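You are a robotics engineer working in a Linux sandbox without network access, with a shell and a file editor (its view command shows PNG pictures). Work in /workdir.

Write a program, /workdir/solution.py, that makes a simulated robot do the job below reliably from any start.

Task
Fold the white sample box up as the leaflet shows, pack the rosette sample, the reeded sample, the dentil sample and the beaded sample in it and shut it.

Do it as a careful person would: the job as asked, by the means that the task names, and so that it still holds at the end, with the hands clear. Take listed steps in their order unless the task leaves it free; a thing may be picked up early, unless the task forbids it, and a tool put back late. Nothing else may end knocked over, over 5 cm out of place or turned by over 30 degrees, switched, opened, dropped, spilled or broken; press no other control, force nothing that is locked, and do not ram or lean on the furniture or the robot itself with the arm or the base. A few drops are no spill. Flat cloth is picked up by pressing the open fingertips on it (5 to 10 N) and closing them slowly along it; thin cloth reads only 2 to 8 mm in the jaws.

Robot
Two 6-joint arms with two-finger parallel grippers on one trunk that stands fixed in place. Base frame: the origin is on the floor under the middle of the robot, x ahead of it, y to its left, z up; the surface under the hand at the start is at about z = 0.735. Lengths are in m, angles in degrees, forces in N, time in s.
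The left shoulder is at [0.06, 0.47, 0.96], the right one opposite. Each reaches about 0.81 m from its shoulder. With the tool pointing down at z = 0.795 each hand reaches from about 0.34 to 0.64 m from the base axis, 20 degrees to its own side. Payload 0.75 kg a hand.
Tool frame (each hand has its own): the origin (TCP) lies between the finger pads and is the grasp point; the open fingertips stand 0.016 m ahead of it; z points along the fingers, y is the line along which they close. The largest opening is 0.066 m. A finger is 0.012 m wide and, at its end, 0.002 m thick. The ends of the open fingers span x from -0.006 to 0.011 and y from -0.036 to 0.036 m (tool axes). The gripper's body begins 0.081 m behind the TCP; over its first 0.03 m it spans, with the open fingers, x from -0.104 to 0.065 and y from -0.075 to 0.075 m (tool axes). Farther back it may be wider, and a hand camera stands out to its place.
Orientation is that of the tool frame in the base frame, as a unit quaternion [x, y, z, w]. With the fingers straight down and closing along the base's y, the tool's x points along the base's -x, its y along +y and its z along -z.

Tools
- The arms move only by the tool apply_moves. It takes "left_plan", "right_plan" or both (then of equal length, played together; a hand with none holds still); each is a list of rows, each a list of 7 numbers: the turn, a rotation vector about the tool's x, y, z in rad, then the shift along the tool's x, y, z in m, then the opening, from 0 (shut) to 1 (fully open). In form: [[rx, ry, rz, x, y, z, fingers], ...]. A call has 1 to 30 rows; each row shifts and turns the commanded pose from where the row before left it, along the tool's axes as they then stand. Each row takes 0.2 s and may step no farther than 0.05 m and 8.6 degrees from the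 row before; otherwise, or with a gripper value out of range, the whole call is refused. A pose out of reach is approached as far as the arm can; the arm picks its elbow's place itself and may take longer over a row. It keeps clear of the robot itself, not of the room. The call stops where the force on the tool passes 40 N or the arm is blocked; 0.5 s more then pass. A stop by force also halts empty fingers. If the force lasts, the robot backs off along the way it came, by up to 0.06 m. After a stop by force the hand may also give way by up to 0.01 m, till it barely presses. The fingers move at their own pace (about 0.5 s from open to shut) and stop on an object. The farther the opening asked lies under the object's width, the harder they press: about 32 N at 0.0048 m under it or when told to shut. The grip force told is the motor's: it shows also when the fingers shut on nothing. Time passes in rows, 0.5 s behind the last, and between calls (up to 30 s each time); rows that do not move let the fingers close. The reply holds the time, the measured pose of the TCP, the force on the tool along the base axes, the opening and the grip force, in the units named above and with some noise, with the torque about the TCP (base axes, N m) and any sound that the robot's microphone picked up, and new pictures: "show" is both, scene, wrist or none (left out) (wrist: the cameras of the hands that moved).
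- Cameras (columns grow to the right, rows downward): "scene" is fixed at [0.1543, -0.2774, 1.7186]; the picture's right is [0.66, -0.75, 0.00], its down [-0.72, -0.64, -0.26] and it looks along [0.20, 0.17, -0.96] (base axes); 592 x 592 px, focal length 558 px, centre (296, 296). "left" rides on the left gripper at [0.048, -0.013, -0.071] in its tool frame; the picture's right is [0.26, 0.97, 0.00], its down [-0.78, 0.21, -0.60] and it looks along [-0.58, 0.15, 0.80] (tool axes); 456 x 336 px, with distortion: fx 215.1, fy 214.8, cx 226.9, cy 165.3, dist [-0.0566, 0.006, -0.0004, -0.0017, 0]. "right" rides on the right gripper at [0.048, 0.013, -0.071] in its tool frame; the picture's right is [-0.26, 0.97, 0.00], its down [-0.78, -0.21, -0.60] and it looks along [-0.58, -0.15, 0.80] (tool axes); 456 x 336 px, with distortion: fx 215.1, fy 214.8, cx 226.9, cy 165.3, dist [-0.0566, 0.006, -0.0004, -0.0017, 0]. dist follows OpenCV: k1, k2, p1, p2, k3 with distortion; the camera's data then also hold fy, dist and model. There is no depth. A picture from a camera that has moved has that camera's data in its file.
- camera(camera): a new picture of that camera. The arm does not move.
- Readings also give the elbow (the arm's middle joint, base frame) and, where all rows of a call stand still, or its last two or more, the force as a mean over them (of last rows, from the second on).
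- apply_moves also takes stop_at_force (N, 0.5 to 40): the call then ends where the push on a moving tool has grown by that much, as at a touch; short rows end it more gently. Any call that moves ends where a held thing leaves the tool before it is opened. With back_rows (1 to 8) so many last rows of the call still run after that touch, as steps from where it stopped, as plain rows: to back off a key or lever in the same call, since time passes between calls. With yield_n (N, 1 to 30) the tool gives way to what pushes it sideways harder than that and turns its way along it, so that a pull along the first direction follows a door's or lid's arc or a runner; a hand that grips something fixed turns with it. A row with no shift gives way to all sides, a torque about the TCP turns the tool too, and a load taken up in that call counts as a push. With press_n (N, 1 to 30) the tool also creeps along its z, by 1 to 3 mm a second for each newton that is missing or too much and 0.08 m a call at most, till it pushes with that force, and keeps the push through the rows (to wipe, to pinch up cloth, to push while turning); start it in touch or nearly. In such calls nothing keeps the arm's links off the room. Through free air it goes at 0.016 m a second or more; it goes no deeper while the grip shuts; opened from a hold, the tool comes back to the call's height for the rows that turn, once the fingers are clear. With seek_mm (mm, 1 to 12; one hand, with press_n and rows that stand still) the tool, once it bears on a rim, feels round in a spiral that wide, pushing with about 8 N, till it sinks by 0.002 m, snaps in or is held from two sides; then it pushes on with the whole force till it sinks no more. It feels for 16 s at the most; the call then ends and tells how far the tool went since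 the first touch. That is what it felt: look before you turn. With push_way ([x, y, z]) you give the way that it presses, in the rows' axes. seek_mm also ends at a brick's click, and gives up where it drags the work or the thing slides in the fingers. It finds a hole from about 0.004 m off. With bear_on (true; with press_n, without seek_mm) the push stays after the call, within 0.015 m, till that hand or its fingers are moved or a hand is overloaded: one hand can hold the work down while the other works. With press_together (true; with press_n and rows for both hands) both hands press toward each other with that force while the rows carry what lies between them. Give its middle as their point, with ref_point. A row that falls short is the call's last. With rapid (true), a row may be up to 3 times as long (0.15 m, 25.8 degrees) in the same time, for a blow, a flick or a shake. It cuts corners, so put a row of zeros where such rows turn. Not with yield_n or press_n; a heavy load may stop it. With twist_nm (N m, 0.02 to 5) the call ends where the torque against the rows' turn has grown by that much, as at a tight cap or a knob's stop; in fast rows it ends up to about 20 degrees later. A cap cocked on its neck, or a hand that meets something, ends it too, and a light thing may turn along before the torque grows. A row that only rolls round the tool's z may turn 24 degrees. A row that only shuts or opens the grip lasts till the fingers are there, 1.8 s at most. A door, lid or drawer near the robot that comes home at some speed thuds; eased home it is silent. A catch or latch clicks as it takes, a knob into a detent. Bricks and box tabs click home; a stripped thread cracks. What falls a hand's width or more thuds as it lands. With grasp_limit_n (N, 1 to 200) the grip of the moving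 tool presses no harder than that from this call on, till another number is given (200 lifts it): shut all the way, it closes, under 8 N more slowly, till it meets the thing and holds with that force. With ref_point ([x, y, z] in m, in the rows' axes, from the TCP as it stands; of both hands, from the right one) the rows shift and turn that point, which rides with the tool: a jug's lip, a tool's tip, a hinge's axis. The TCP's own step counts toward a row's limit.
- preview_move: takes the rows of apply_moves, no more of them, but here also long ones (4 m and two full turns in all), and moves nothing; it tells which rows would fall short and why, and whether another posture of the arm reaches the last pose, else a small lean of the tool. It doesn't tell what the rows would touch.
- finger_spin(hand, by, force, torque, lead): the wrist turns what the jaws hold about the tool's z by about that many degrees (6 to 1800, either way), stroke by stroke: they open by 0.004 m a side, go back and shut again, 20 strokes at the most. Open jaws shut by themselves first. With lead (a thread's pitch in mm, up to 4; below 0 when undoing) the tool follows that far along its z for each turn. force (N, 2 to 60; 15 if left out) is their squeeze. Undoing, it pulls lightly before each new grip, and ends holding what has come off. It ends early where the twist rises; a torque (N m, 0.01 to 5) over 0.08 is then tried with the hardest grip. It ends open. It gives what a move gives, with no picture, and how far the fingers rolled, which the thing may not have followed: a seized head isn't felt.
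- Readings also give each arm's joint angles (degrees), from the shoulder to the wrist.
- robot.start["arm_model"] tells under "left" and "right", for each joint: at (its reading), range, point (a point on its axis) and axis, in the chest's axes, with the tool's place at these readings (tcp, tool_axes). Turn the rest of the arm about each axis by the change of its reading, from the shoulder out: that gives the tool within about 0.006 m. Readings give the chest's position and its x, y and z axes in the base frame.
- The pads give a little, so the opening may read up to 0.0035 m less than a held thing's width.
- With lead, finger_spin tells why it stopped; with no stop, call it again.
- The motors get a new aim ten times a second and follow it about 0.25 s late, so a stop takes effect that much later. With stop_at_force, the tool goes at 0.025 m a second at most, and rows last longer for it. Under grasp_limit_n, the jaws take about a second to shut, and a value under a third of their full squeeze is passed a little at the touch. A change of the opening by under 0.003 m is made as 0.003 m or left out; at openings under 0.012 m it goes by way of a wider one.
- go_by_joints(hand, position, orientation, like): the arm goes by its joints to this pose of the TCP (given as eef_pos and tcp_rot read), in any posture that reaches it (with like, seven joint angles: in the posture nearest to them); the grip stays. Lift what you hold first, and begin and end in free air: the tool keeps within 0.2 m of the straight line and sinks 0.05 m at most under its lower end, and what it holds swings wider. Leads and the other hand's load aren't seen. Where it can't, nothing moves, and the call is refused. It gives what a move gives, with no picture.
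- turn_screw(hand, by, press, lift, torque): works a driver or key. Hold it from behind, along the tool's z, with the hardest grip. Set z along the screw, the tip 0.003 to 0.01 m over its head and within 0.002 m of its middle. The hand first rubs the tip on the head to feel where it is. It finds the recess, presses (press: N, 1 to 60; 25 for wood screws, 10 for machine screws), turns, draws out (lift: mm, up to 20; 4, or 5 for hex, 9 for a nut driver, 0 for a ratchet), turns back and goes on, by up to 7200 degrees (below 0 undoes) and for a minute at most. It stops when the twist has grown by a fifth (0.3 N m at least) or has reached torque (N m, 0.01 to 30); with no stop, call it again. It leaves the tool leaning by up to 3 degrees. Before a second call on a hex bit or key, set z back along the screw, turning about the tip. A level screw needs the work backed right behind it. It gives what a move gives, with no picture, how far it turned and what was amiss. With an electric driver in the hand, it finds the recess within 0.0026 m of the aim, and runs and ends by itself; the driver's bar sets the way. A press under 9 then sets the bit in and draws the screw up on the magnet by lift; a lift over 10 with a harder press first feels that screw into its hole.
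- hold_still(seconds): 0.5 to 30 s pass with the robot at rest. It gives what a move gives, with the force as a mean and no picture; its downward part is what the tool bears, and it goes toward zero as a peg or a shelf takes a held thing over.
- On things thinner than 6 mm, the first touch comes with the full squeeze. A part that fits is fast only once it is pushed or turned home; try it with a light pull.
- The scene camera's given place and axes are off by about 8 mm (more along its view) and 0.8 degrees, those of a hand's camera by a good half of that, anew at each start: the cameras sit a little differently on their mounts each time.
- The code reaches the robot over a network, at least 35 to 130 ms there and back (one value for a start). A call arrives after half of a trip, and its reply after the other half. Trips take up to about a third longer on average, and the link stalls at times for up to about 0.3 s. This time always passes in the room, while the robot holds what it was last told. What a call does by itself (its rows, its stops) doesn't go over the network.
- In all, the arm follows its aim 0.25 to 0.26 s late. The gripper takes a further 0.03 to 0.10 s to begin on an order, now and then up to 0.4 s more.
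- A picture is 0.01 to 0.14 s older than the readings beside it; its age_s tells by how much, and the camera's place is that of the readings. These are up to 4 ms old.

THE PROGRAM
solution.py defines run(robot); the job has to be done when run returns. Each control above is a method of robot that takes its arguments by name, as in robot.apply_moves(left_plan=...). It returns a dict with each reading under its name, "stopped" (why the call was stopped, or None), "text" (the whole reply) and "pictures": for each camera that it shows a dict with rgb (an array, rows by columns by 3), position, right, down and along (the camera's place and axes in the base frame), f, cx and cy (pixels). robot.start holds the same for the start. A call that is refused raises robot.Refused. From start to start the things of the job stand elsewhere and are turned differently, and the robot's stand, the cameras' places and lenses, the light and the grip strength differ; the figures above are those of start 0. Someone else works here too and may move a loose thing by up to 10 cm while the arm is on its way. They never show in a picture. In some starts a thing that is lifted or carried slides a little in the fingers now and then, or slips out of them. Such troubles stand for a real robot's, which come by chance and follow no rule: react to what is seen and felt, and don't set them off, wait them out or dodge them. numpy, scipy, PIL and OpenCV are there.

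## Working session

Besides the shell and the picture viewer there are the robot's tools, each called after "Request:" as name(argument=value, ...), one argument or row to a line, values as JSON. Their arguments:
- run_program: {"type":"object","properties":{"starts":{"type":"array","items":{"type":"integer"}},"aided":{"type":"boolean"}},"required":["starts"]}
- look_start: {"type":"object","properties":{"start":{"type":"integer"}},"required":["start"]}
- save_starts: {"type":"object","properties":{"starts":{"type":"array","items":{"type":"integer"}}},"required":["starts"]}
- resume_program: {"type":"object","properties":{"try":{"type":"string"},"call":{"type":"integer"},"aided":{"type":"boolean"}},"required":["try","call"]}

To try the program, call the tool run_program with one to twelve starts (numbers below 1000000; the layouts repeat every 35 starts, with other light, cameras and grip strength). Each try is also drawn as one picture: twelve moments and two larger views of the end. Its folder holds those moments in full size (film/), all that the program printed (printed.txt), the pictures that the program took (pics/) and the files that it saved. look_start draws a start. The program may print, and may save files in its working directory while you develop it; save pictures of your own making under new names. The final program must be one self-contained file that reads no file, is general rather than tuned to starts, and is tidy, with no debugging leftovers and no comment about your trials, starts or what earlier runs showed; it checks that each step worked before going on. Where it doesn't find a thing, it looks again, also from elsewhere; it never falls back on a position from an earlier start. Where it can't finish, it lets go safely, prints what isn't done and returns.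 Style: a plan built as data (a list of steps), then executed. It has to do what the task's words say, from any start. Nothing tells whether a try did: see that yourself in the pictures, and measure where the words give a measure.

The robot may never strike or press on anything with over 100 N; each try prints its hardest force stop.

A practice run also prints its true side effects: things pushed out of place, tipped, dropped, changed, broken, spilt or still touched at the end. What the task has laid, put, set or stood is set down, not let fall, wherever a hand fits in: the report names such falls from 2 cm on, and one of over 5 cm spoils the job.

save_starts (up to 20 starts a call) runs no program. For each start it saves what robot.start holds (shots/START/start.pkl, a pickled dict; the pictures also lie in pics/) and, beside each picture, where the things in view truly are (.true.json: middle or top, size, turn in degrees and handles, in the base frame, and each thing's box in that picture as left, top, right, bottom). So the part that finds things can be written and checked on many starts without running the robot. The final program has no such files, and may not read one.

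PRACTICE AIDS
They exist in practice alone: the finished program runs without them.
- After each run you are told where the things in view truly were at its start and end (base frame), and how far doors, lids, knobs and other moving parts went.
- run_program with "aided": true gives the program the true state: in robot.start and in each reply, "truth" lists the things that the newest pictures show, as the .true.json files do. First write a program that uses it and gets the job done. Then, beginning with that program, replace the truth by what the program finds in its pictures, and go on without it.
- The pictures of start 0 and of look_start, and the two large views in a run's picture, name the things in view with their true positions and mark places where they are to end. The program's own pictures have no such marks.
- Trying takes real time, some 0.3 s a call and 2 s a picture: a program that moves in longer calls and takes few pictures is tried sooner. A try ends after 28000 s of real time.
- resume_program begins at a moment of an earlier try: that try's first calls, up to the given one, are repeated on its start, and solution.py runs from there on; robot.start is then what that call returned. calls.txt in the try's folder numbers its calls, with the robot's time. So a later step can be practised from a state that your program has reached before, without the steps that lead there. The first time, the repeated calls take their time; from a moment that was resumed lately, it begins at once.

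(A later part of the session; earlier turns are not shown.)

```bash
cd /workdir && F='s/ (ros|ree|den|bea)=[^ ]*//g'; for k in 9 20 1; do echo "#### $k"; awk '/^== 13/{p=1} /^== 16/{p=0} /TROUBLE/{if(p){print; exit}} p' runs/045_start$k/log.txt | sed -E "$F" | grep -v "view_of\|picture:" | cut -c1-210; done
```

```text
#### 9
== 13 stand the front wall up call 383 t821 real1279
384 park>park>travel:346 R e[ 2.1  0.3 -0.9] F[13  6  0] op65.9/0 | 
385 park>travel>lift:372 L e[ 0.5 -0.6  1.4] F[-1  1 -8] op0.0/0 | @=0.352,-0.009,0
386 park>park>travel:346 L e[0.1 0.8 0.5] F[11 -7 -3] op65.5/0 | 
  SEE 389 n353 a0.99 0.354,-0.010,-0.4  err[ 0.4 -0.  -0.1]
390 stage>press>travel:346 L e[-11.   42.9  97.8] F[ 10 -10  -5] op7.4/0 | 
391 stage>press>travel:346 L e[-0.3 -2.   0.8] F[-6  8  7] op0.0/18 | 
392 lift_front>stage>press:359 L e[-0.3 -2.8  0. ] F[-6  9  7] op0.0/19 | 
393 stage>press>settle:328 L e[ 1.9 -1.9 -0.7] F[ 6 -7 -9] op0.0/19 | 
394 stage>press>settle:328 L e[ 0.6  0.1 -0.8] F[  8  -8 -10] op0.0/19 | 
395 lift_front>stage>press:361 L e[ 1.7 -1.1 -0.2] F[-9  6 30] op0.0/18 | 
  SEE 401 n449 a0.94 0.355,-0.010,-0.4 front wall=1 inner wall=71 err[ 0.9 -0.7 -0.1  1.   3. ]
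402 roll_panel>grip>travel:346 R e[1.2 0.6 0.6] F[-10  -9   3] op40.2/0 | rs=88 @=0.352,-0.010,0
403 lift_front>roll_panel>grip:1115 R e[0.9 0.3 0.5] F[-10  -8   4] op40.2/0 | 
404 lift_front>roll_panel>grip:1117 R e[ 1.9  0.2 -0.6] F[-2 -4  5] op2.3/12 | wt=11 iw=64 @=0.353,-0.010,0
405 lift_front>roll_panel:1281 R e[ 2.1 -6.  -0.8] F[-16 -24   0] op2.7/14 | fw=75 wt=7 lfe=88 iw=30 rfe=88
406 lift_front>roll_panel:1283 | fw=77 iw=29
407 lift_front>roll_panel:1284 R e[ 2.2 -1.8 -0.2] F[15 19 -5] op2.3/12 | fw=49 wt=8 lfe=87 iw=50 rfe=86
408 lift_front>roll_panel>let_go:1130 R e[ 2.1 -1.8 -0.1] F[12 14 -4] op15.6/0 | fw=43 iw=52
409 lift_front>roll_panel>let_go:1131 R e[-1.4 -0.8 -0.7] F[ 0 -1 -8] op15.6/0 | 
  SEE 415 n336 a0.73 0.354,-0.011,-0.5 front wall=41 inner wall=151 err[-0.5  0.1 -0.3 -2.6 91. ] BAD
== 14 roll the front wall over call 415 t894 real1427
416 roll_front>travel:346 R e[ 0.5 -1.   1.4] F[-10  -5   8] op56.2/0 | 
417 roll_front:1351 R e[-1.9 -0.  -2.1] F[-10  -6   8] op47.2/1 | fw=58 wt=14 iw=81
418 roll_front:1351 R e[-0.1 -2.  -3. ] F[-10  -9   8] op41.3/1 | ls=86 fw=82 rs=87 wt=17 lfe=89 iw=98 rfe=89
419 roll_front:1351 R e[ 1.  -1.3  0.3] F[-11 -12   7] op30.8/0 | ls=88 fw=86 rs=88 wt=18 iw=116
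420 roll_front:1351 R e[ 0.6 -0.1  2.7] F[-1 -1  1] op21.5/1 | ls=89 fw=90 rs=89 wt=21 lfe=90 iw=132 rfe=90 STOP stopped in row 10 (right hand): the held thing left the tool; the commanded pose is now the measu
421 roll_front:1351 L e[ 2.6 -1.9  0.1] F[-1  1 19] op0.0/18 R e[1.3 0.8 2.9] F[ 7 10  1] op21.5/1 | wt=20
422 roll_front:1354 R e[2.4 0.6 8.5] F[-15 -19   0] op25.7/4 | ls=87 wt=15 iw=124
423 roll_front:1356 R e[ 4.2  0.9 10.2] F[-10 -15  10] op23.4/17 | wt=22 iw=131 @=0.354,-0.009,0
424 roll_front:1357 R e[4.8 4.2 9.9] F[14 16 -6] op12.9/19 | ls=88 fw=91 wt=43 iw=126 @=0.355,-0.009,0
425 roll_front:1359 | wt=58 iw=122
== 15 lock the front wall's tabs call 425 t932 real1497
426 lock_front:1366 R e[ 4.4  2.1 10.3] F[-5 -5 -9] op10.1/4 | fw=90 wt=57 iw=120
427 press>travel>lift:372 L e[ 3.1 -7.1 12.5] F[-2  0 -7] op0.0/19 | @=0.353,-0.008,0
428 lock_front>press>travel:346 L e[-7.9  5.4 41. ] F[-5 15  2] op0.0/18 | wt=56 @=0.355,-0.007,0,t1
429 lock_front>press>travel:346 L e[ 2.2 -5.8 14.9] F[-5 14  2] op0.0/19 | 
430 lock_front>press:359 L e[ 2.9 -5.4 13.3] F[ 1 -2  5] op0.0/19 | @=0.355,-0.006,0,t1
431 lock_front>press>settle:328 L e[ 2.4  0.3 -0.7] F[ 0 -3  5] op0.0/19 | 
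432 lock_front>press>settle:328 L e[ 0.5  0.7 -2.2] F[  5 -16  -5] op0.0/19 | 
433 lock_front>press>settle:328 L e[ 0.   0.9 -2.6] F[  6 -18  -6] op0.0/19 | 
434 lock_front>press>settle:328 L e[-0.6  0.7 -2.1] F[-1  0 -8] op0.0/19 | 
435 lock_front>press:361 L e[ 0.1  0.3 -1.4] F[ 2 -8 24] op0.0/19 | @=0.357,-0.004,-1,t2
436 lock_front:1368 | wt=57
437 lock_front>let_go:1130 R e[ 4.1  6.5 15.3] F[ 3  3 -5] op30.4/1 | wt=56 iw=102 @=0.356,-0.003,-1
438 lock_front>let_go:1131 R e[ 2.6  4.5 10.7] F[-2 -2 -8] op30.4/0 | fw=91 wt=55 iw=75 @=0.356,-0.004,-1
439 lock_front>park>travel:346 R e[-0.3  3.8  6. ] F[12  9  0] op65.9/0 | fw=90
440 lock_front:1372 L e[ 0.3  1.  -2.3] F[-2  4 28] op0.0/20 | fw=91
441 lock_front:1373 | fw=90 @=0.356,-0.003,-1
442 park>travel>lift:372 L e[-0.2  2.2 -2.4] F[ 0  1 -8] op0.0/20 | bw=4 ls=86 fw=83 wt=48 lfe=89 iw=74 rfe=89 @=0.358,-0.007,-1,t7
443 lock_front>park>travel:346 L e[ 2.  -2.9  4.5] F[10 -8 -3] op65.9/0 | bw=0 ls=85 lbe=86 fw=51 rs=88 rbe=86 wt=31 lfe=87 iw=72 rfe=86 @=0.453,0.237,-30
  SEE 449 n0 a0.00 0.354,-0.011,-0.5 front wall=96 inner wall=9 err[-100.5 -246.9   29.7   44.7  -94.8] BAD
  SEE 455 n23 a0.05 0.392,0.012,-4.7 front wall=96 inner wall=9 err[ -62.5 -223.8   25.5   44.7  -94.8] BAD
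  SEE 461 n0 a0.00 0.354,-0.011,-0.5 front wall=96 inner wall=9 err[-100.5 -246.9   29.7   44.7  -94.8] BAD
462 park>park>travel:346 R e[2.  2.  0.4] F[14  7  0] op65.9/0 | 
TROUBLE
#### 20
== 13 stand the front wall up call 434 t901 real1413
435 park>park>travel:346 R e[ 0.1 -0.5  1.2] F[12  8  2] op65.7/0 | 
436 park>travel>lift:372 L e[-1.1  2.4 -4.3] F[-1  2 -7] op0.0/18 | @=0.351,-0.012,-2
437 park>park>travel:346 L e[-2.3 -1.2 -2.6] F[10 -8 -2] op66.0/0 | 
  SEE 440 n361 a0.99 0.353,-0.010,358.1  err[ 0.  -0.  -0.4]
441 stage>press>travel:346 L e[-10.6  42.9  97.4] F[ 11 -11  -6] op8.1/0 | 
442 stage>press>travel:346 L e[1.1 1.1 0. ] F[-6  9  7] op0.0/17 | 
443 lift_front>stage>press:359 L e[0.5 0.  0.3] F[-7  9  8] op0.0/18 | 
444 lift_front>stage>press:361 L e[ 1.  -0.2 -0.2] F[-3  6 29] op0.0/18 | 
  SEE 450 n574 a0.94 0.353,-0.010,358.0 front wall=-3 inner wall=74 err[ 0.7 -0.4 -0.4 -3.2  5.3] BAD
451 roll_panel>grip>travel:346 R e[-0.1 -1.3 -1. ] F[-10  -9   3] op39.7/0 | 
452 lift_front>roll_panel>grip:1115 R e[-0.1 -1.  -0.4] F[-10  -9   5] op39.7/0 | 
453 lift_front>roll_panel>grip:1117 R e[-0.2  1.2 -0.3] F[-8 -7  5] op15.8/0 | 
454 lift_front>roll_panel>grip:1119 | iw=61
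455 lift_front>roll_panel:1281 R e[-0.2 -6.3 -4. ] F[-14 -24   0] op2.5/14 | fw=78 lfe=88 rs=84 rfe=88 wt=6 iw=25
456 lift_front>roll_panel:1283 | fw=80 lfe=89 iw=23
457 lift_front>roll_panel:1284 R e[ 0.1 -0.  -1.4] F[15 19 -7] op2.2/14 | fw=54 lfe=88 rfe=86 wt=7 iw=44
458 lift_front>roll_panel>let_go:1130 R e[-0.1 -0.9 -1.1] F[ 5  7 -6] op15.5/0 | fw=47 wt=9 iw=46
459 lift_front>roll_panel>let_go:1131 R e[-1.4 -0.6 -0.5] F[-2 -3 -8] op15.5/0 | fw=46
  SEE 465 n486 a0.83 0.352,-0.010,357.9 front wall=43 inner wall=150 err[-0.4  0.6 -0.5 -2.1 94.7] BAD
== 14 roll the front wall over call 465 t972 real1547
466 roll_front>travel:346 R e[-1.8 -2.1 -1.2] F[-8 -5  7] op55.5/0 | 
467 roll_front>settle:328 R e[ 0.4  1.  -0.7] F[-10  -6   7] op55.5/0 | 
468 roll_front:1351 R e[ 0.5  1.  -1.4] F[-9 -9  8] op47.1/1 | fw=63 wt=15 iw=77
469 roll_front:1351 R e[ 1.8 -0.9 -1.8] F[-6 -9  7] op39.7/2 | fw=90 lfe=90 rfe=90 wt=18 iw=90
470 roll_front:1351 R e[ 1.6 -0.5 -0.3] F[-10 -14   7] op29.8/2 | rfe=91 wt=21 iw=113
471 roll_front:1351 R e[1.4 0.2 2.5] F[8 7 8] op20.5/4 | rs=86 rfe=90 wt=29 iw=124 @=0.352,-0.013,-2
472 roll_front:1354 R e[ 0.7 -0.8  2.3] F[ -6 -10   9] op24.8/6 | wt=22 iw=125
473 roll_front:1356 R e[ 3.6 -1.   3.4] F[-1 -7 14] op25.4/6 | rs=87 wt=29 iw=127
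474 roll_front:1357 R e[ 3.3 -0.   1.7] F[ 9  6 -6] op9.6/22 | fw=91 wt=53 iw=124
475 roll_front:1359 | rs=88 wt=59 iw=121
== 15 lock the front wall's tabs call 475 t1004 real1615
476 lock_front:1366 R e[ 3.4 -0.7  1.7] F[ 6  5 -7] op8.4/19 | 
477 press>travel>lift:372 L e[-0.3 -0.7 -1. ] F[-1  2 -7] op0.0/18 | iw=120 @=0.350,-0.011,-2
478 lock_front>press>travel:346 L e[-9.5 12.9 27. ] F[-5 15  1] op0.0/17 | bw=-1 fw=90 @=0.350,-0.010,-2
479 lock_front>press>travel:346 L e[ 0.5 -0.7  0.6] F[-6 14  4] op0.0/18 | 
480 lock_front>press:359 L e[ 0.5 -0.2  0.6] F[ 0 -4  5] op0.0/17 | 
481 lock_front>press:361 L e[ 0.5 -0.2  0.4] F[ 1 -9 25] op0.0/18 | wt=60 iw=119 @=0.350,-0.010,-2,t1
482 lock_front:1368 | wt=61 iw=118
483 lock_front>let_go:1130 R e[0.9 2.2 2.7] F[13 14 -6] op30.4/0 | bw=0 wt=72 iw=92 @=0.350,-0.010,-2
484 lock_front>let_go:1131 R e[-1.1  0.2 -0.2] F[-2 -3 -7] op30.4/0 | ls=89 fw=91 rs=89 wt=77 iw=73 @=0.350,-0.010,-3
485 lock_front>park>travel:346 R e[0.9 1.7 0.5] F[11  9  0] op66.0/0 | wt=83
486 lock_front:1372 L e[ 0.6  1.5 -3. ] F[ 2 -9 27] op0.0/18 | wt=86
487 lock_front:1373 | wt=88 iw=72
488 park>travel>lift:372 L e[ 0.6  1.3 -1.4] F[-1  2 -8] op0.0/18 | fw=53 lfe=88 rs=87 rfe=85 wt=48 iw=69 @=0.350,-0.005,-3
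489 lock_front>park>travel:346 L e[-1.5 -1.  -1.6] F[11 -9 -1] op66.0/0 | lf=0
  SEE 495 n494 a0.99 0.352,-0.003,357.1 front wall=55 inner wall=129 err[ 0.  -0.5 -0.3  2.2 11.6] BAD
496 recover>park>travel:346 R e[0.4 0.9 1. ] F[12  6  1] op66.0/0 | 
TROUBLE
#### 1
== 13 stand the front wall up call 435 t907 real1458
436 park>park>travel:346 R e[ 0.5 -0.7  0.3] F[13  7  1] op66.0/0 | 
437 park>travel>lift:372 L e[ 1.   0.7 -3.2] F[-2  2 -7] op0.0/0 | @=0.347,-0.017,-2
438 park>park>travel:346 L e[ 0.1  1.  -1.7] F[12 -7 -1] op66.0/0 | 
  SEE 441 n352 a0.99 0.352,-0.012,-1.3  err[ 0.4 -0.2 -0.2]
442 stage>press>travel:346 L e[-10.8  43.5  98.8] F[ 9 -9 -5] op8.0/0 | 
443 stage>press>travel:346 L e[-3.   1.7 -1.8] F[-7  8  6] op0.0/25 | 
444 lift_front>stage>press:359 L e[-1.8 -0.1 -0.6] F[-6  9  7] op0.0/23 | 
445 lift_front>stage>press:361 L e[-1.2 -1.3  0.1] F[-4  5 29] op0.0/24 | @=0.348,-0.018,-2
  SEE 451 n474 a0.94 0.353,-0.012,-1.3 front wall=3 inner wall=70 err[ 0.5  1.6 -0.1  3.3  0.7]
452 roll_panel>grip>travel:346 R e[ 0.8 -0.3 -0.6] F[-5 -4  4] op38.9/0 | 
453 lift_front>roll_panel>grip:1115 R e[-0.7 -1.6 -1.1] F[-11  -8   5] op38.9/0 | 
454 roll_panel>grip>settle:328 R e[0.3 0.9 0.5] F[-10  -9   3] op38.9/0 | 
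455 lift_front>roll_panel>grip:1117 R e[0.6 0.6 0.2] F[-6 -8  4] op3.2/10 | wt=12 iw=68
456 lift_front>roll_panel:1281 R e[ 0.9 -3.1  0.2] F[-12 -20   3] op3.7/13 | rs=85 fw=77 rfe=88 wt=7 iw=31 lfe=88 @=0.349,-0.019,-2
457 lift_front>roll_panel:1283 | fw=78
458 lift_front>roll_panel:1284 R e[0.9 2.  3.2] F[12 18 -2] op2.5/10 | fw=54 rfe=87 iw=47 lfe=87
459 lift_front>roll_panel>let_go:1130 R e[ 0.6  0.1 -0.2] F[14 19 -4] op15.4/0 | fw=44 wt=9 iw=53
460 lift_front>roll_panel>let_go:1131 R e[-1.4 -1.5 -1.4] F[-2 -3 -8] op15.4/0 | 
  SEE 466 n536 a0.95 0.353,-0.014,-1.1 front wall=44 inner wall=63 err[-0.1  0.5  0.  -0.2  1.3]
== 14 roll the front wall over call 466 t980 real1606
467 roll_front>travel:346 R e[ 1.5 -3.3 -1.9] F[-9 -5  7] op55.7/0 | 
468 roll_front>settle:328 R e[ 1.1  1.4 -0.1] F[-5 -3  7] op55.7/0 | 
469 roll_front:1351 R e[-2.2  0.9 -2.2] F[-10  -8   8] op46.7/1 | fw=61 wt=14 iw=82
470 roll_front:1351 R e[-1.8 -4.1 -2. ] F[-8 -9  6] op40.5/0 | fw=79 rfe=88 wt=17 iw=99 lfe=88
471 roll_front:1351 R e[-2.6 -1.5 -1.9] F[-4 -6  6] op30.6/1 | rs=87 fw=87 rfe=89 wt=18 ls=87 iw=119 lfe=89
472 roll_front:1351 R e[-2.6  0.7  0.8] F[-2 -1  6] op20.9/5 | rs=88 fw=90 rfe=90 wt=21 ls=88 iw=131 lfe=90
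473 roll_front:1354 R e[-3.  -0.2  2.2] F[-10 -12   5] op25.8/5 | rfe=91 wt=17 iw=128 lfe=91
474 roll_front:1356 R e[-5.7 -0.3 -6.1] F[-6 -9  7] op25.5/28 | rfe=90 wt=23 iw=131 lfe=90
475 roll_front:1357 R e[-6.  -0.3 -6.7] F[ 12  16 -11] op8.3/32 | rs=89 fw=91 wt=56 ls=89 iw=123
476 roll_front:1359 | wt=58 iw=121
== 15 lock the front wall's tabs call 476 t1014 real1673
477 lock_front:1366 R e[-6.4 -0.6 -6.5] F[  7   9 -12] op9.2/6 | wt=59 iw=120
478 press>travel>lift:372 L e[-1.  -1.8 -1.2] F[ 0  1 -8] op0.0/24 | @=0.349,-0.018,-2
479 lock_front>press>travel:346 L e[-8.5 12.2 27. ] F[-5 17  1] op0.0/24 | fw=90 wt=60 @=0.350,-0.018,-2,t1
480 lock_front>press>travel:346 L e[0.6 0.3 2.2] F[-5 15  3] op0.0/23 | 
481 lock_front>press:359 L e[ 0.1  0.5 -0.5] F[-1  3  4] op0.0/23 | @=0.351,-0.018,-2,t1
482 lock_front>press:361 L e[ 0.8 -0.9  1.2] F[ 0  3 24] op0.0/24 | wt=63 iw=116 @=0.351,-0.019,-2,t3
483 lock_front:1368 | bw=1 wt=75 iw=105
484 lock_front>let_go:1130 R e[-1.2 -3.1  0.5] F[-2 -2 -6] op30.1/0 | bw=0 wt=82 iw=98 lbe=87 @=0.349,-0.018,-2 heard: click, click
485 lock_front>let_go:1131 R e[-0.2 -3.  -1.1] F[-3 -4 -8] op30.1/0 | 
486 lock_front>park>travel:346 R e[ 1.3 -0.7  1.9] F[11  7  1] op66.0/0 | 
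487 park>travel>lift:372 L e[0.4 1.3 0.2] F[-1  3 -8] op0.0/23 | fw=89 wt=81 @=0.349,-0.017,-2
488 lock_front>park>travel:346 L e[ 2.6  0.1 -1.6] F[11 -7 -1] op66.0/0 | 
  SEE 494 n591 a0.97 0.353,-0.011,-1.0 front wall=91 inner wall=78 err[   0.1    0.6    0.1    1.2 -100.8] BAD
```

```bash
cd /workdir && F='s/ (ros|ree|den|bea)=[^ ]*//g'; for k in 5 14 27; do echo "#### $k"; awk '/^== 14/{p=1} /^== 16/{p=0} p' runs/045_start$k/log.txt | sed -E "$F" | grep -v "view_of\|picture:" | cut -c1-170; done; echo "### 20 second"; awk '/^== 14.*call 509/{p=1} /^== 16/{p=0} p' runs/045_start20/log.txt | sed -E "$F" | grep -v "view_of\|picture:" | cut -c1-170; sed -n '476,478p' runs/045_start20/calls.txt | cut -c1-300
```

```text
#### 5
== 14 roll the front wall over call 487 t1045 real1740
488 roll_front>travel:346 R e[2.5 1.4 1.3] F[-7 -4  6] op55.6/0 | 
489 roll_front>settle:328 R e[3.9 1.8 2.2] F[ 11   3 -10] op55.6/0 | 
490 roll_front>settle:328 R e[1.4 0.1 0.8] F[ 9  4 -9] op55.6/0 | 
491 roll_front:1351 R e[-0.2 -0.4 -2.4] F[-8 -7  9] op46.9/1 | fw=69 wt=21 iw=66 @=0.357,-0.020,-1
492 roll_front:1351 R e[ 1.  -1.3 -0.5] F[-9 -7  8] op41.4/1 | lfe=90 fw=90 wt=26 rfe=90 iw=80
493 roll_front:1351 R e[ 0.1 -2.4 -1.2] F[ -9 -11   7] op30.7/1 | lfe=89 fw=86 wt=28 rfe=89 iw=109
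494 roll_front:1351 R e[-0.1 -1.1  0.4] F[-2  0  4] op20.2/2 | ls=88 lfe=90 fw=90 rfe=90 iw=129
495 roll_front:1354 R e[ 0.1 -1.3  0.2] F[-12 -16   6] op26.3/2 | wt=25 iw=123
496 roll_front:1356 R e[-1.8 -1.4 -5.8] F[ -9 -11   6] op26.2/2 | iw=130
497 roll_front:1357 R e[-1.8 -1.4 -6. ] F[  9   9 -12] op8.4/31 | rs=89 ls=89 fw=91 wt=56 iw=123
498 roll_front:1359 | wt=58 iw=121
== 15 lock the front wall's tabs call 498 t1077 real1829
499 lock_front:1366 R e[-2.3 -1.6 -5.6] F[  4   4 -10] op9.1/5 | wt=59 iw=120
500 press>travel>lift:372 L e[ 0.2 -2.2 -2.3] F[-1  2 -7] op0.0/20 | fw=90 wt=60 @=0.356,-0.020,-1
501 lock_front>press>travel:346 L e[-10.9  10.6  27.8] F[-4 14  3] op0.0/19 | @=0.356,-0.019,0,t1
502 lock_front>press>travel:346 L e[ 0.2 -2.1  3.3] F[-5 15  3] op0.0/19 | 
503 lock_front>press:359 L e[-1.   0.1  1.9] F[ 0 -4  6] op0.0/19 | 
504 lock_front>press>settle:328 L e[-1.4  1.  -3.1] F[-5 15  2] op0.0/19 | 
505 lock_front>press>settle:328 L e[-0.8  0.6 -1.4] F[ 0 -1 -8] op0.0/19 | 
506 lock_front>press:361 L e[ 0.4 -0.9  0.5] F[ 0 -1 24] op0.0/19 | bw=1 wt=64 iw=116 @=0.356,-0.020,0,t2
507 lock_front:1368 | wt=79 iw=101 heard: click, click
508 lock_front>let_go:1130 R e[ 0.1 -1.6  0.6] F[ 2  3 -6] op29.7/0 | bw=0 wt=80 iw=99 @=0.354,-0.019,0
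509 lock_front>let_go:1131 R e[ 0.  -2.4  0.9] F[-1  0 -7] op29.7/0 | 
510 lock_front>park>travel:346 R e[ 0.9 -2.9  1.1] F[10  7  0] op65.8/0 | wt=81
511 park>travel>lift:372 L e[ 2.3 -2.6 -2. ] F[-1  0 -9] op0.0/19 | wt=80 @=0.354,-0.018,0
512 lock_front>park>travel:346 L e[ 0.8  0.2 -0.3] F[10 -8 -2] op65.9/0 | 
  SEE 518 n549 a0.98 0.354,-0.012,0.8 front wall=90 inner wall=82 err[  1.6   1.2  -0.2   0.8 -97. ] BAD
#### 14
== 14 roll the front wall over call 500 t1037 real1635
501 roll_front>travel:346 R e[-0.4 -0.6  0.5] F[-8 -4  7] op55.4/0 | 
502 roll_front:1351 R e[-0.8  0.9 -0.6] F[-9 -7  9] op46.8/1 | fw=59 wt=61 iw=27
503 roll_front:1351 R e[-0.1 -1.3 -1.3] F[-8 -8  6] op41.3/1 | lfe=102 ls=88 fw=86 wt=72 iw=32 rfe=89
504 roll_front:1351 R e[ 0.9 -1.3  0.9] F[-11 -11   6] op29.3/2 | lfe=89 ls=89 fw=87 wt=91 iw=41 rs=90
505 roll_front:1351 R e[ 2.1 -0.3  1.5] F[6 8 6] op19.4/3 | lfe=90 ls=90 fw=89 wt=97 iw=60 rfe=90
506 roll_front:1354 R e[2.8 0.2 2.8] F[-3 -5  6] op26.6/2 | wt=95 iw=50
507 roll_front:1356 R e[4.  0.3 2.2] F[ 2  0 12] op25.7/5 | lfe=91 fw=90 wt=97 iw=59
508 roll_front:1357 R e[4.  0.1 3.6] F[ 9 11 -5] op8.4/23 | lfe=90 ls=89 wt=71 iw=110
509 roll_front:1359 | iw=109
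== 15 lock the front wall's tabs call 509 t1069 real1706
510 lock_front:1366 R e[ 3.8 -0.1  3.7] F[ 9 11 -6] op9.1/6 | 
511 press>travel>lift:372 L e[-0.6 -0.3 -1.4] F[ 0  0 -7] op0.0/0 | wt=72
512 lock_front>press>travel:346 L e[-9.  12.7 26.4] F[-4 15  2] op0.0/0 | iw=108
513 lock_front>press>travel:346 L e[-0.7  0.1  1.3] F[-5 13  3] op0.0/0 | 
514 lock_front>press:359 L e[-0.8  1.8 -0.8] F[ 2 -3  4] op0.0/0 | 
515 lock_front>press>settle:328 L e[-1.3  2.6 -5.6] F[-5 16  4] op0.0/0 | 
516 lock_front>press>settle:328 L e[ 0.3 -0.4 -0.9] F[-1  1 -6] op0.0/0 | 
517 lock_front>press:361 L e[ 0.5 -0.4 -2.2] F[ 2 -7 25] op0.0/0 | wt=86 iw=95 @=0.360,-0.006,0,t1 heard: click, click
518 lock_front:1368 | wt=89 iw=92 @=0.360,-0.007,0,t1
519 lock_front>let_go:1130 R e[ 3.4 -0.4  5.1] F[ 2  2 -4] op30.0/0 | iw=90 @=0.359,-0.007,0
520 lock_front>let_go:1131 R e[ 2.6 -0.9  0.6] F[-1  0 -7] op30.0/0 | wt=90
521 lock_front>park>travel:346 R e[ 0.7  0.6 -0.4] F[11  7  0] op65.8/0 | iw=89
522 park>travel>lift:372 L e[ 2.   0.6 -4.1] F[-1  1 -8] op0.0/0 | fw=89 @=0.359,-0.005,0
523 lock_front>park>travel:346 L e[ 0.6 -1.  -3.7] F[10 -8 -2] op66.0/0 | lf=0
  SEE 529 n514 a0.98 0.356,-0.009,-0.5 front wall=91 inner wall=77 err[   0.    -1.3   -0.     1.3 -102.1] BAD
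#### 27
== 14 roll the front wall over call 443 t909 real1421
444 roll_front>travel:346 R e[-0.3 -0.6 -0. ] F[-10  -4   7] op56.1/0 | 
445 roll_front:1351 R e[-1.3  2.7 -0.5] F[-10  -8   8] op47.1/0 | fw=66 wt=4 iw=83 @=0.358,-0.014,-1
446 roll_front:1351 R e[ 0.8 -2.2 -2. ] F[-9 -9  6] op41.7/0 | fw=87 rfe=89 lfe=89 wt=8 iw=103
447 roll_front:1351 R e[ 1.7 -0.1  1.2] F[-11 -11   6] op30.6/2 | rs=86 fw=89 lfe=90 wt=9 iw=123
448 roll_front:1351 R e[1.9 2.4 4.9] F[-4  0  8] op21.6/11 | rs=87 ls=87 fw=90 rfe=90 wt=19 iw=129
449 roll_front:1354 R e[2.  1.4 3.7] F[-14 -14   5] op26.7/4 | wt=13 iw=130
450 roll_front:1356 R e[3.9 0.8 3.5] F[0 0 0] op25.8/4 | ls=88 wt=26 iw=128 STOP stopped in row 5 (right hand): the held thing left the tool; the commanded pose is now th
451 roll_front:1356 L e[ 3.7 -2.9  0.7] F[ 3 -4 18] op0.0/18 R e[4.1 0.9 3.4] F[0 0 2] op26.1/4 | rs=88
452 roll_front:1357 R e[3.8 0.7 3.3] F[ 11  12 -16] op8.1/32 | fw=91 wt=57 iw=122 @=0.358,-0.014,-2
453 roll_front:1359 | wt=58 iw=121
== 15 lock the front wall's tabs call 453 t941 real1485
454 lock_front:1366 R e[3.8 0.8 4.3] F[ 11  13 -14] op9.6/5 | fw=90 iw=120
455 press>travel>lift:372 L e[ 4.8 -2.7  8.1] F[-1  1 -8] op0.0/18 | @=0.360,-0.012,-1,t1
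456 lock_front>press>travel:346 L e[-5.1  7.7 36.7] F[-4 14  3] op0.0/18 | @=0.361,-0.012,-2,t1
457 lock_front>press>travel:346 L e[ 4.  -6.4 12. ] F[-5 15  4] op0.0/18 | 
458 lock_front>press:359 L e[ 4.9 -5.6 12.8] F[ 0 -4  4] op0.0/19 | @=0.361,-0.012,-2,t2
459 lock_front>press>settle:328 L e[ 4.3 -0.5  1.8] F[ 0 -4  4] op0.0/18 | @=0.362,-0.011,-2,t2
460 lock_front>press>settle:328 L e[-0.3  1.6 -1.1] F[  5 -16  -8] op0.0/18 | @=0.363,-0.011,-2,t4
461 lock_front>press:361 L e[1.4 2.4 2.6] F[-1 -2 27] op0.0/18 | wt=66 iw=114 @=0.364,-0.011,-2,t4
462 lock_front:1368 | bw=1 rs=89 ls=89 wt=80 iw=101 heard: click, click
463 lock_front>let_go:1130 R e[ 8.   3.4 16.5] F[12 12 -4] op30.3/0 | bw=0 wt=81 iw=99 @=0.361,-0.010,-2
464 lock_front>let_go:1131 R e[ 7.3  2.3 13.8] F[-2 -2 -8] op30.3/0 | wt=83 iw=98
465 lock_front>park>travel:346 R e[6.4 1.7 9.2] F[12  8  0] op66.0/0 | wt=84 iw=97
466 park>travel>lift:372 L e[ 1.2  3.7 -3.6] F[ 2 -4 -7] op0.0/18 | fw=89 wt=83 iw=96 @=0.361,-0.009,-3
467 lock_front>park>travel:346 L e[ 2.3 -0.9  6.8] F[11 -8  0] op66.0/0 | 
  SEE 473 n554 a0.98 0.362,-0.009,-1.9 front wall=90 inner wall=79 err[   0.7    0.6    0.9    1.  -100.3] BAD
### 20 second
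== 14 roll the front wall over call 509 t1074 real1752
510 roll_front>travel:346 R e[-1.9 -2.7 -1.6] F[-9 -5  8] op54.9/0 | fw=52
511 roll_front>settle:328 R e[ 1.2  0.9 -2.5] F[-8 -5  6] op54.9/0 | 
512 roll_front>settle:328 R e[ 0.9  0.8 -2. ] F[  2   2 -10] op54.9/0 | 
513 roll_front>settle:328 R e[2.3 1.3 1.3] F[ 10   4 -10] op54.9/0 | 
514 roll_front>settle:328 R e[1.  0.  0.4] F[ 9  6 -9] op54.9/0 | 
515 roll_front:1351 R e[-1.9 -1.7 -7.7] F[-8 -7  6] op45.0/0 | 
516 roll_front:1351 R e[-0.3 -4.8 -5.3] F[4 2 2] op39.1/20 | fw=75 rs=92 rfe=100 wt=30 iw=93 STOP stopped in row 12 (right hand): the held thing left the tool; the comman
517 roll_front:1351 L e[2.5 1.1 0.4] F[ 0 -4 15] op0.0/15 R e[ 1.3 -3.1 -3.7] F[-11 -11   4] op44.6/5 | fw=71 rs=91 rfe=98 wt=32 iw=90 @=0.352,-0.004,-2
518 roll_front:1351 R e[ 2.8 -1.   0.8] F[-6 -6 -1] op30.4/0 | fw=86 lfe=89 rs=87 rfe=89 wt=52 iw=86 @=0.352,-0.003,-2 STOP stopped in row 12 (right hand): the held thing
519 roll_front:1351 L e[2.8 1.  0.5] F[ 2 -3 17] op0.0/14 R e[3.5 0.4 1.1] F[-3 -3  3] op30.4/0 | iw=84
520 roll_front:1351 R e[4.3 1.8 5. ] F[1 5 3] op19.2/2 | fw=88 lfe=90 wt=62 iw=95
521 roll_front:1354 R e[4.8 1.7 6.8] F[-14 -19   4] op26.4/2 | lfe=89 rs=86 wt=59 iw=85
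522 roll_front:1356 R e[5.7 2.5 4.4] F[4 2 7] op26.7/2 | fw=89 lfe=90 rs=87 rfe=90 wt=63 iw=92
523 roll_front:1357 R e[6.2 3.4 3.2] F[ 16  19 -10] op8.4/26 | fw=90 rs=88 wt=69 iw=111
524 roll_front:1359 | 
== 15 lock the front wall's tabs call 524 t1111 real1849
525 lock_front:1366 R e[5.4 2.9 3.3] F[ 15  16 -13] op9.0/6 | @=0.351,-0.003,-2
526 press>travel>lift:372 L e[ 0.9 -2.5  8.3] F[-2  3 -7] op0.0/15 | @=0.351,-0.001,-2
527 lock_front>press>travel:346 L e[-8.8 10.5 36.9] F[-4 14  1] op0.0/15 | @=0.352,-0.001,-2,t1
528 lock_front>press>travel:346 L e[ 1.2 -1.1 10.9] F[-5 14  3] op0.0/14 | 
529 lock_front>press:359 L e[ 2.7 -0.8 10.2] F[ 1 -4  6] op0.0/15 | bw=-1
530 lock_front>press>settle:328 L e[ 1.4  3.4 -2.7] F[-3 14  4] op0.0/15 | 
531 lock_front>press>settle:328 L e[-0.3  0.8 -1.3] F[-5 15  3] op0.0/15 | 
532 lock_front>press:361 L e[-0.7 -0.6 -1.1] F[-1  3 22] op0.0/15 | bw=1 rs=89 wt=78 iw=102 @=0.352,-0.001,-3,t2
533 lock_front:1368 | bw=0 wt=80 iw=101 heard: click, click
534 lock_front>let_go:1130 R e[ 5.8  4.7 10. ] F[13 15 -6] op29.8/0 | iw=99 @=0.350,0.000,-3
535 lock_front>let_go:1131 R e[3.4 2.9 9.3] F[-2 -4 -8] op29.8/0 | 
536 lock_front>park>travel:346 R e[2.  3.  4.7] F[11  8  1] op65.7/0 | 
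537 park>travel>lift:372 L e[-1.7  0.9 -3.1] F[ 0  1 -7] op0.0/14 | @=0.350,0.002,-3
538 lock_front>park>travel:346 L e[-3.2  0.   2.3] F[11 -8 -2] op66.0/0 | 
  SEE 544 n627 a0.99 0.352,0.004,357.0 front wall=90 inner wall=87 err[ -0.1  -0.3  -0.4   0.5 -92.1] BAD
476 1004.6 s apply_moves
477 1005.6 s apply_moves
478 1012.2 s apply_moves
```

```bash
cd /workdir && F='s/ (ros|ree|den|bea)=[^ ]*//g'; for k in 1 27; do echo "#### $k"; awk '/^== 25/{p=1} /^== 26/{p=0} p' runs/045_start$k/log.txt | sed -E "$F" | grep -v "view_of\|picture:" | cut -c1-170; done
```

```text
#### 1
== 25 shut the box call 741 t1551 real2790
742 shut>park>travel:346 R e[1.1 4.2 0.1] F[3 1 6] op64.2/0 | tray=0.387,-0.501,0.741,-57
  SEE 748 n561 a0.99 0.353,-0.062,0.4 back wall=35 lid=0 err[ 1.5  0.2  0.5 -0.5  0.7]
  SEE 751 n269 a0.97 0.353,-0.061,0.3  err[1.7 0.6 0.4]
752 shut>park>travel:346 L e[ 1.   1.6 -0.2] F[ 0 -2  7] op66.0/0 | 
753 shut>travel:346 R e[ 0.5 -4.6 -3.3] F[-8 -6  6] op0.0/4 | 
754 shut>settle:328 R e[1.6 1.4 2.1] F[ 1 -1 -7] op0.0/4 | 
755 shut>settle:328 R e[0.8 2.6 3.5] F[-3 -3  6] op0.0/4 | 
756 shut>settle:328 R e[-1.9  0.9 -2.2] F[1 2 4] op0.0/4 | 
757 shut>settle:328 R e[-2.   0.2 -2.5] F[  5   4 -10] op0.0/3 | 
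758 shut:1561 R e[ 0.3 -0.2 -3.3] F[-8 -8  6] op0.0/4 | 
759 shut>lower_lid>travel:346 L e[-0.9  0.3  1. ] F[-9  4  6] op0.0/26 | 
760 shut>lower_lid:1510 L e[-0.7  0.3 -0. ] F[-8  5  7] op0.0/26 | 
761 shut>lower_lid:1514 L e[ 0.3 -1.2  3.8] F[-8  8  6] op0.0/26 | bw=57 l=2
762 shut>lower_lid:1519 L e[ 0.3 -2.1  3.3] F[-1  3 -8] op0.0/26 | bw=75
763 shut>lower_lid:1519 L e[1.8 0.5 0. ] F[-9 12  4] op0.0/25 | bw=90 rbe=90 l=10
764 shut>lower_lid:1519 L e[ 1.8  0.6 -0.2] F[-8 12  6] op57.3/1 | wt=80 iw=99 lbe=90 l=60
765 shut>tuck_flap:1537 R e[-2.6 -0.9 -0.7] F[-10 -13  -2] op36.1/0 | l=61
766 shut>tuck_flap>settle:328 R e[-0.1  1.2  0.2] F[-10 -14  -1] op36.1/0 |
767 shut>tuck_flap:1539 R e[3.  3.1 2.2] F[3 4 7] op36.1/0 | l=65 @=0.347,-0.068,-1
768 shut>tuck_flap>settle:328 R e[-0.6 -1.1 -1.1] F[11 14 -3] op36.1/0 | l=67 @=0.347,-0.067,-1
769 shut>tuck_flap>settle:328 R e[-1.6 -2.3 -2.5] F[ -9 -11   1] op36.1/1 | l=68
770 shut>tuck_flap>settle:328 R e[ 0.1 -0.4 -1.3] F[-1 -1 -7] op36.1/1 | l=67
771 shut>tuck_flap:1542 R e[ 0.5 -1.5 -2.4] F[ -9 -14   3] op36.6/2 | bw=88 rbe=89 lbe=89 l=72 lf=94
772 shut>tuck_flap:1542 R e[ 0.4  0.8 -2.3] F[4 1 5] op36.3/1 | bw=87 l=83 @=0.346,-0.067,-1
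773 shut>tuck_flap:1543 R e[-1.9 -2.  -4.2] F[-11 -10   3] op55.9/0 | bw=86 fw=89 lf=92 @=0.344,-0.087,0
774 shut>tuck_flap:1544 R e[-0.3  1.3 11.3] F[-2  0 36] op55.9/1 | bw=87 fw=91 rfe=91 lfe=91 l=85
775 shut>tuck_flap>settle:328 R e[ 1.1  1.9 11.5] F[-2 -1  0] op55.4/0 | fw=89 rfe=90 wt=85 iw=95 lfe=90 lf=91 @=0.346,-0.085,0 STOP stopped in row 1 (right hand): the fo
776 recover>let_go:1130 L e[0.2 0.1 0.2] F[ 2 -4 -8] op66.0/0 | wt=84
777 recover>let_go:1131 L e[ 2.1 -3.  11.8] F[  8 -12  -8] op66.0/0 | 
778 recover>park>travel:346 L e[-1.1 -1.2  6.7] F[ 1 -1  6] op66.0/0 | 
779 recover>let_go:1130 R e[-1.4  1.3  0.9] F[-2 -3 -7] op66.0/0 | @=0.346,-0.087,-1
780 recover>let_go:1131 R e[0.2 5.5 8. ] F[10 10 -5] op66.0/0 | 
781 recover>park>travel:346 R e[1.9 3.8 6.3] F[2 3 5] op66.0/0 | 
TROUBLE
== 25 shut the box call 781 t1636 real2951
  SEE 787 n379 a0.99 0.351,-0.081,0.1 back wall=86 lid=86 err[ 1.1  0.6  0.2 -0.8  0.9]
  SEE 790 n367 a0.99 0.351,-0.081,0.0  err[0.9 0.5 0.2]
791 park>park>travel:346 L e[1.1 2.9 2.2] F[11 -8  2] op66.0/0 | 
792 carry>grip>travel:346 R e[-0.5  2.3  8.8] F[5 5 5] op29.9/0 | 
793 stage>carry>grip:1115 R e[ 1.8  3.5 19. ] F[-10 -12  19] op30.6/1 | rs=90 rbe=90 l=96 rlw=88 lf=84 @=0.347,-0.086,-1
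794 carry>grip>settle:328 R e[ 3.6  6.8 18.7] F[13 14  4] op30.4/0 | l=95 @=0.349,-0.083,0 STOP stopped in row 1 (right hand): the force on the tool passed its limit at 4
795 recover>let_go:1130 R e[0.5 0.2 0.4] F[-4 -6 -5] op42.1/0 | bw=88 @=0.345,-0.084,0
796 recover>let_go:1131 R e[2.4 3.2 9.9] F[-3 -3 -8] op42.1/0 | 
797 recover>park>travel:346 R e[1.9 4.6 8.1] F[12  8  0] op64.2/0 | ls=90 llw=88
TROUBLE
== 25 shut the box call 797 t1668 real2989
  SEE 803 n496 a0.99 0.351,-0.079,0.9 back wall=88 lid=87 err[ 2.   0.3 -0.   0.4 -8.6] BAD
#### 27
== 25 shut the box call 743 t1491 real2577
744 shut>park>travel:346 R e[-0.7 -0.5 -0.9] F[2 1 7] op64.2/0 | 
  SEE 750 n533 a0.99 0.353,-0.065,-1.2 back wall=35 lid=-0 err[ 1.4 -0.4  0.6  0.3 -0.2]
  SEE 753 n274 a0.98 0.353,-0.065,-1.3  err[ 1.2 -0.3  0.5]
754 shut>park>travel:346 L e[ 1.6 -0.4 -3.3] F[ 0 -2  6] op66.0/0 | 
755 shut>travel:346 R e[ 0.6 -0.1  0.8] F[-8 -7  5] op0.0/2 | 
756 shut:1561 R e[ 0.9  1.  -0.5] F[-8 -7  5] op0.0/2 | 
757 shut>lower_lid>travel:346 L e[ 0.9 -0.9  1.2] F[-8  4  7] op0.0/26 | 
758 shut>lower_lid:1510 L e[0.3 0.  1.8] F[-8  5  6] op0.0/26 |
759 shut>lower_lid:1514 L e[ 0.5 -1.2  2.9] F[-8  8  6] op0.0/26 | bw=58 l=2
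760 shut>lower_lid:1519 L e[ 1.  -2.   1.7] F[-1  4 -9] op0.0/26 | bw=76
761 shut>lower_lid:1519 L e[ 1.4  1.5 -0.3] F[-8 13  4] op0.0/26 | bw=90 l=11
762 shut>lower_lid:1519 L e[ 1.8  0.1 -1.3] F[-6 10  8] op56.7/1 | rbe=90 l=62 lbe=90 fw=90 wt=81 iw=98 @=0.351,-0.064,-1
763 shut>tuck_flap:1537 R e[-0.  -0.  -1.4] F[-11 -13  -2] op35.7/0 | l=63
764 shut>tuck_flap:1539 R e[1.3 1.  1.4] F[2 3 7] op35.7/0 | l=66 fw=89
765 shut>tuck_flap>settle:328 R e[ 0.6  0.1 -0.4] F[3 5 6] op35.7/0 | l=67
766 shut>tuck_flap:1542 R e[ 0.3 -1.7 -0.8] F[-12 -15   4] op36.3/2 | bw=88 rbe=89 l=71 lbe=89 lf=94 @=0.352,-0.064,-1
767 shut>tuck_flap:1542 R e[ 0.5  1.1 -0.2] F[ 2 -1  6] op36.0/2 | l=81 lf=97 @=0.352,-0.065,-1
768 shut>tuck_flap:1543 R e[-1.5 -0.2 -1. ] F[-10  -9   4] op55.8/1 | bw=86 l=82 lf=92 @=0.351,-0.079,-3
769 shut>tuck_flap:1544 R e[0.  1.6 9.1] F[-2  0 28] op55.8/1 | bw=87 l=87 fw=90 rfe=91 lfe=91 lf=91
770 shut>tuck_flap>settle:328 R e[1.  2.6 9.4] F[-18 -13  31] op55.8/0 | fw=91 @=0.352,-0.078,-3
771 shut>tuck_flap>settle:328 R e[2.4 2.9 9.9] F[-1 -1  1] op55.5/0 | fw=89 rfe=90 lfe=90 @=0.354,-0.077,-3 STOP stopped in row 1 (right hand): the force on the tool pass
772 recover>let_go:1130 L e[-0.1  0.2  0. ] F[ 2 -3 -6] op65.7/0 | 
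773 recover>let_go:1131 L e[-0.2  0.9  3.2] F[ 10 -12  -8] op65.7/0 | 
774 recover>park>travel:346 L e[-2.3  1.   1.6] F[ 0 -2  6] op65.7/0 | 
775 recover>let_go:1130 R e[-1.2  0.6  0.3] F[ 2  2 -2] op66.0/0 | 
776 recover>let_go:1131 R e[-1.7  2.4  2.7] F[10 11 -6] op66.0/0 | 
777 recover>park>travel:346 R e[-2.5  1.  -0.3] F[2 2 6] op66.0/0 | 
TROUBLE
== 25 shut the box call 777 t1573 real2703
  SEE 783 n584 a0.99 0.355,-0.076,-2.3 back wall=87 lid=87 err[1.1 1.1 0.5 0.5 0.4]
```

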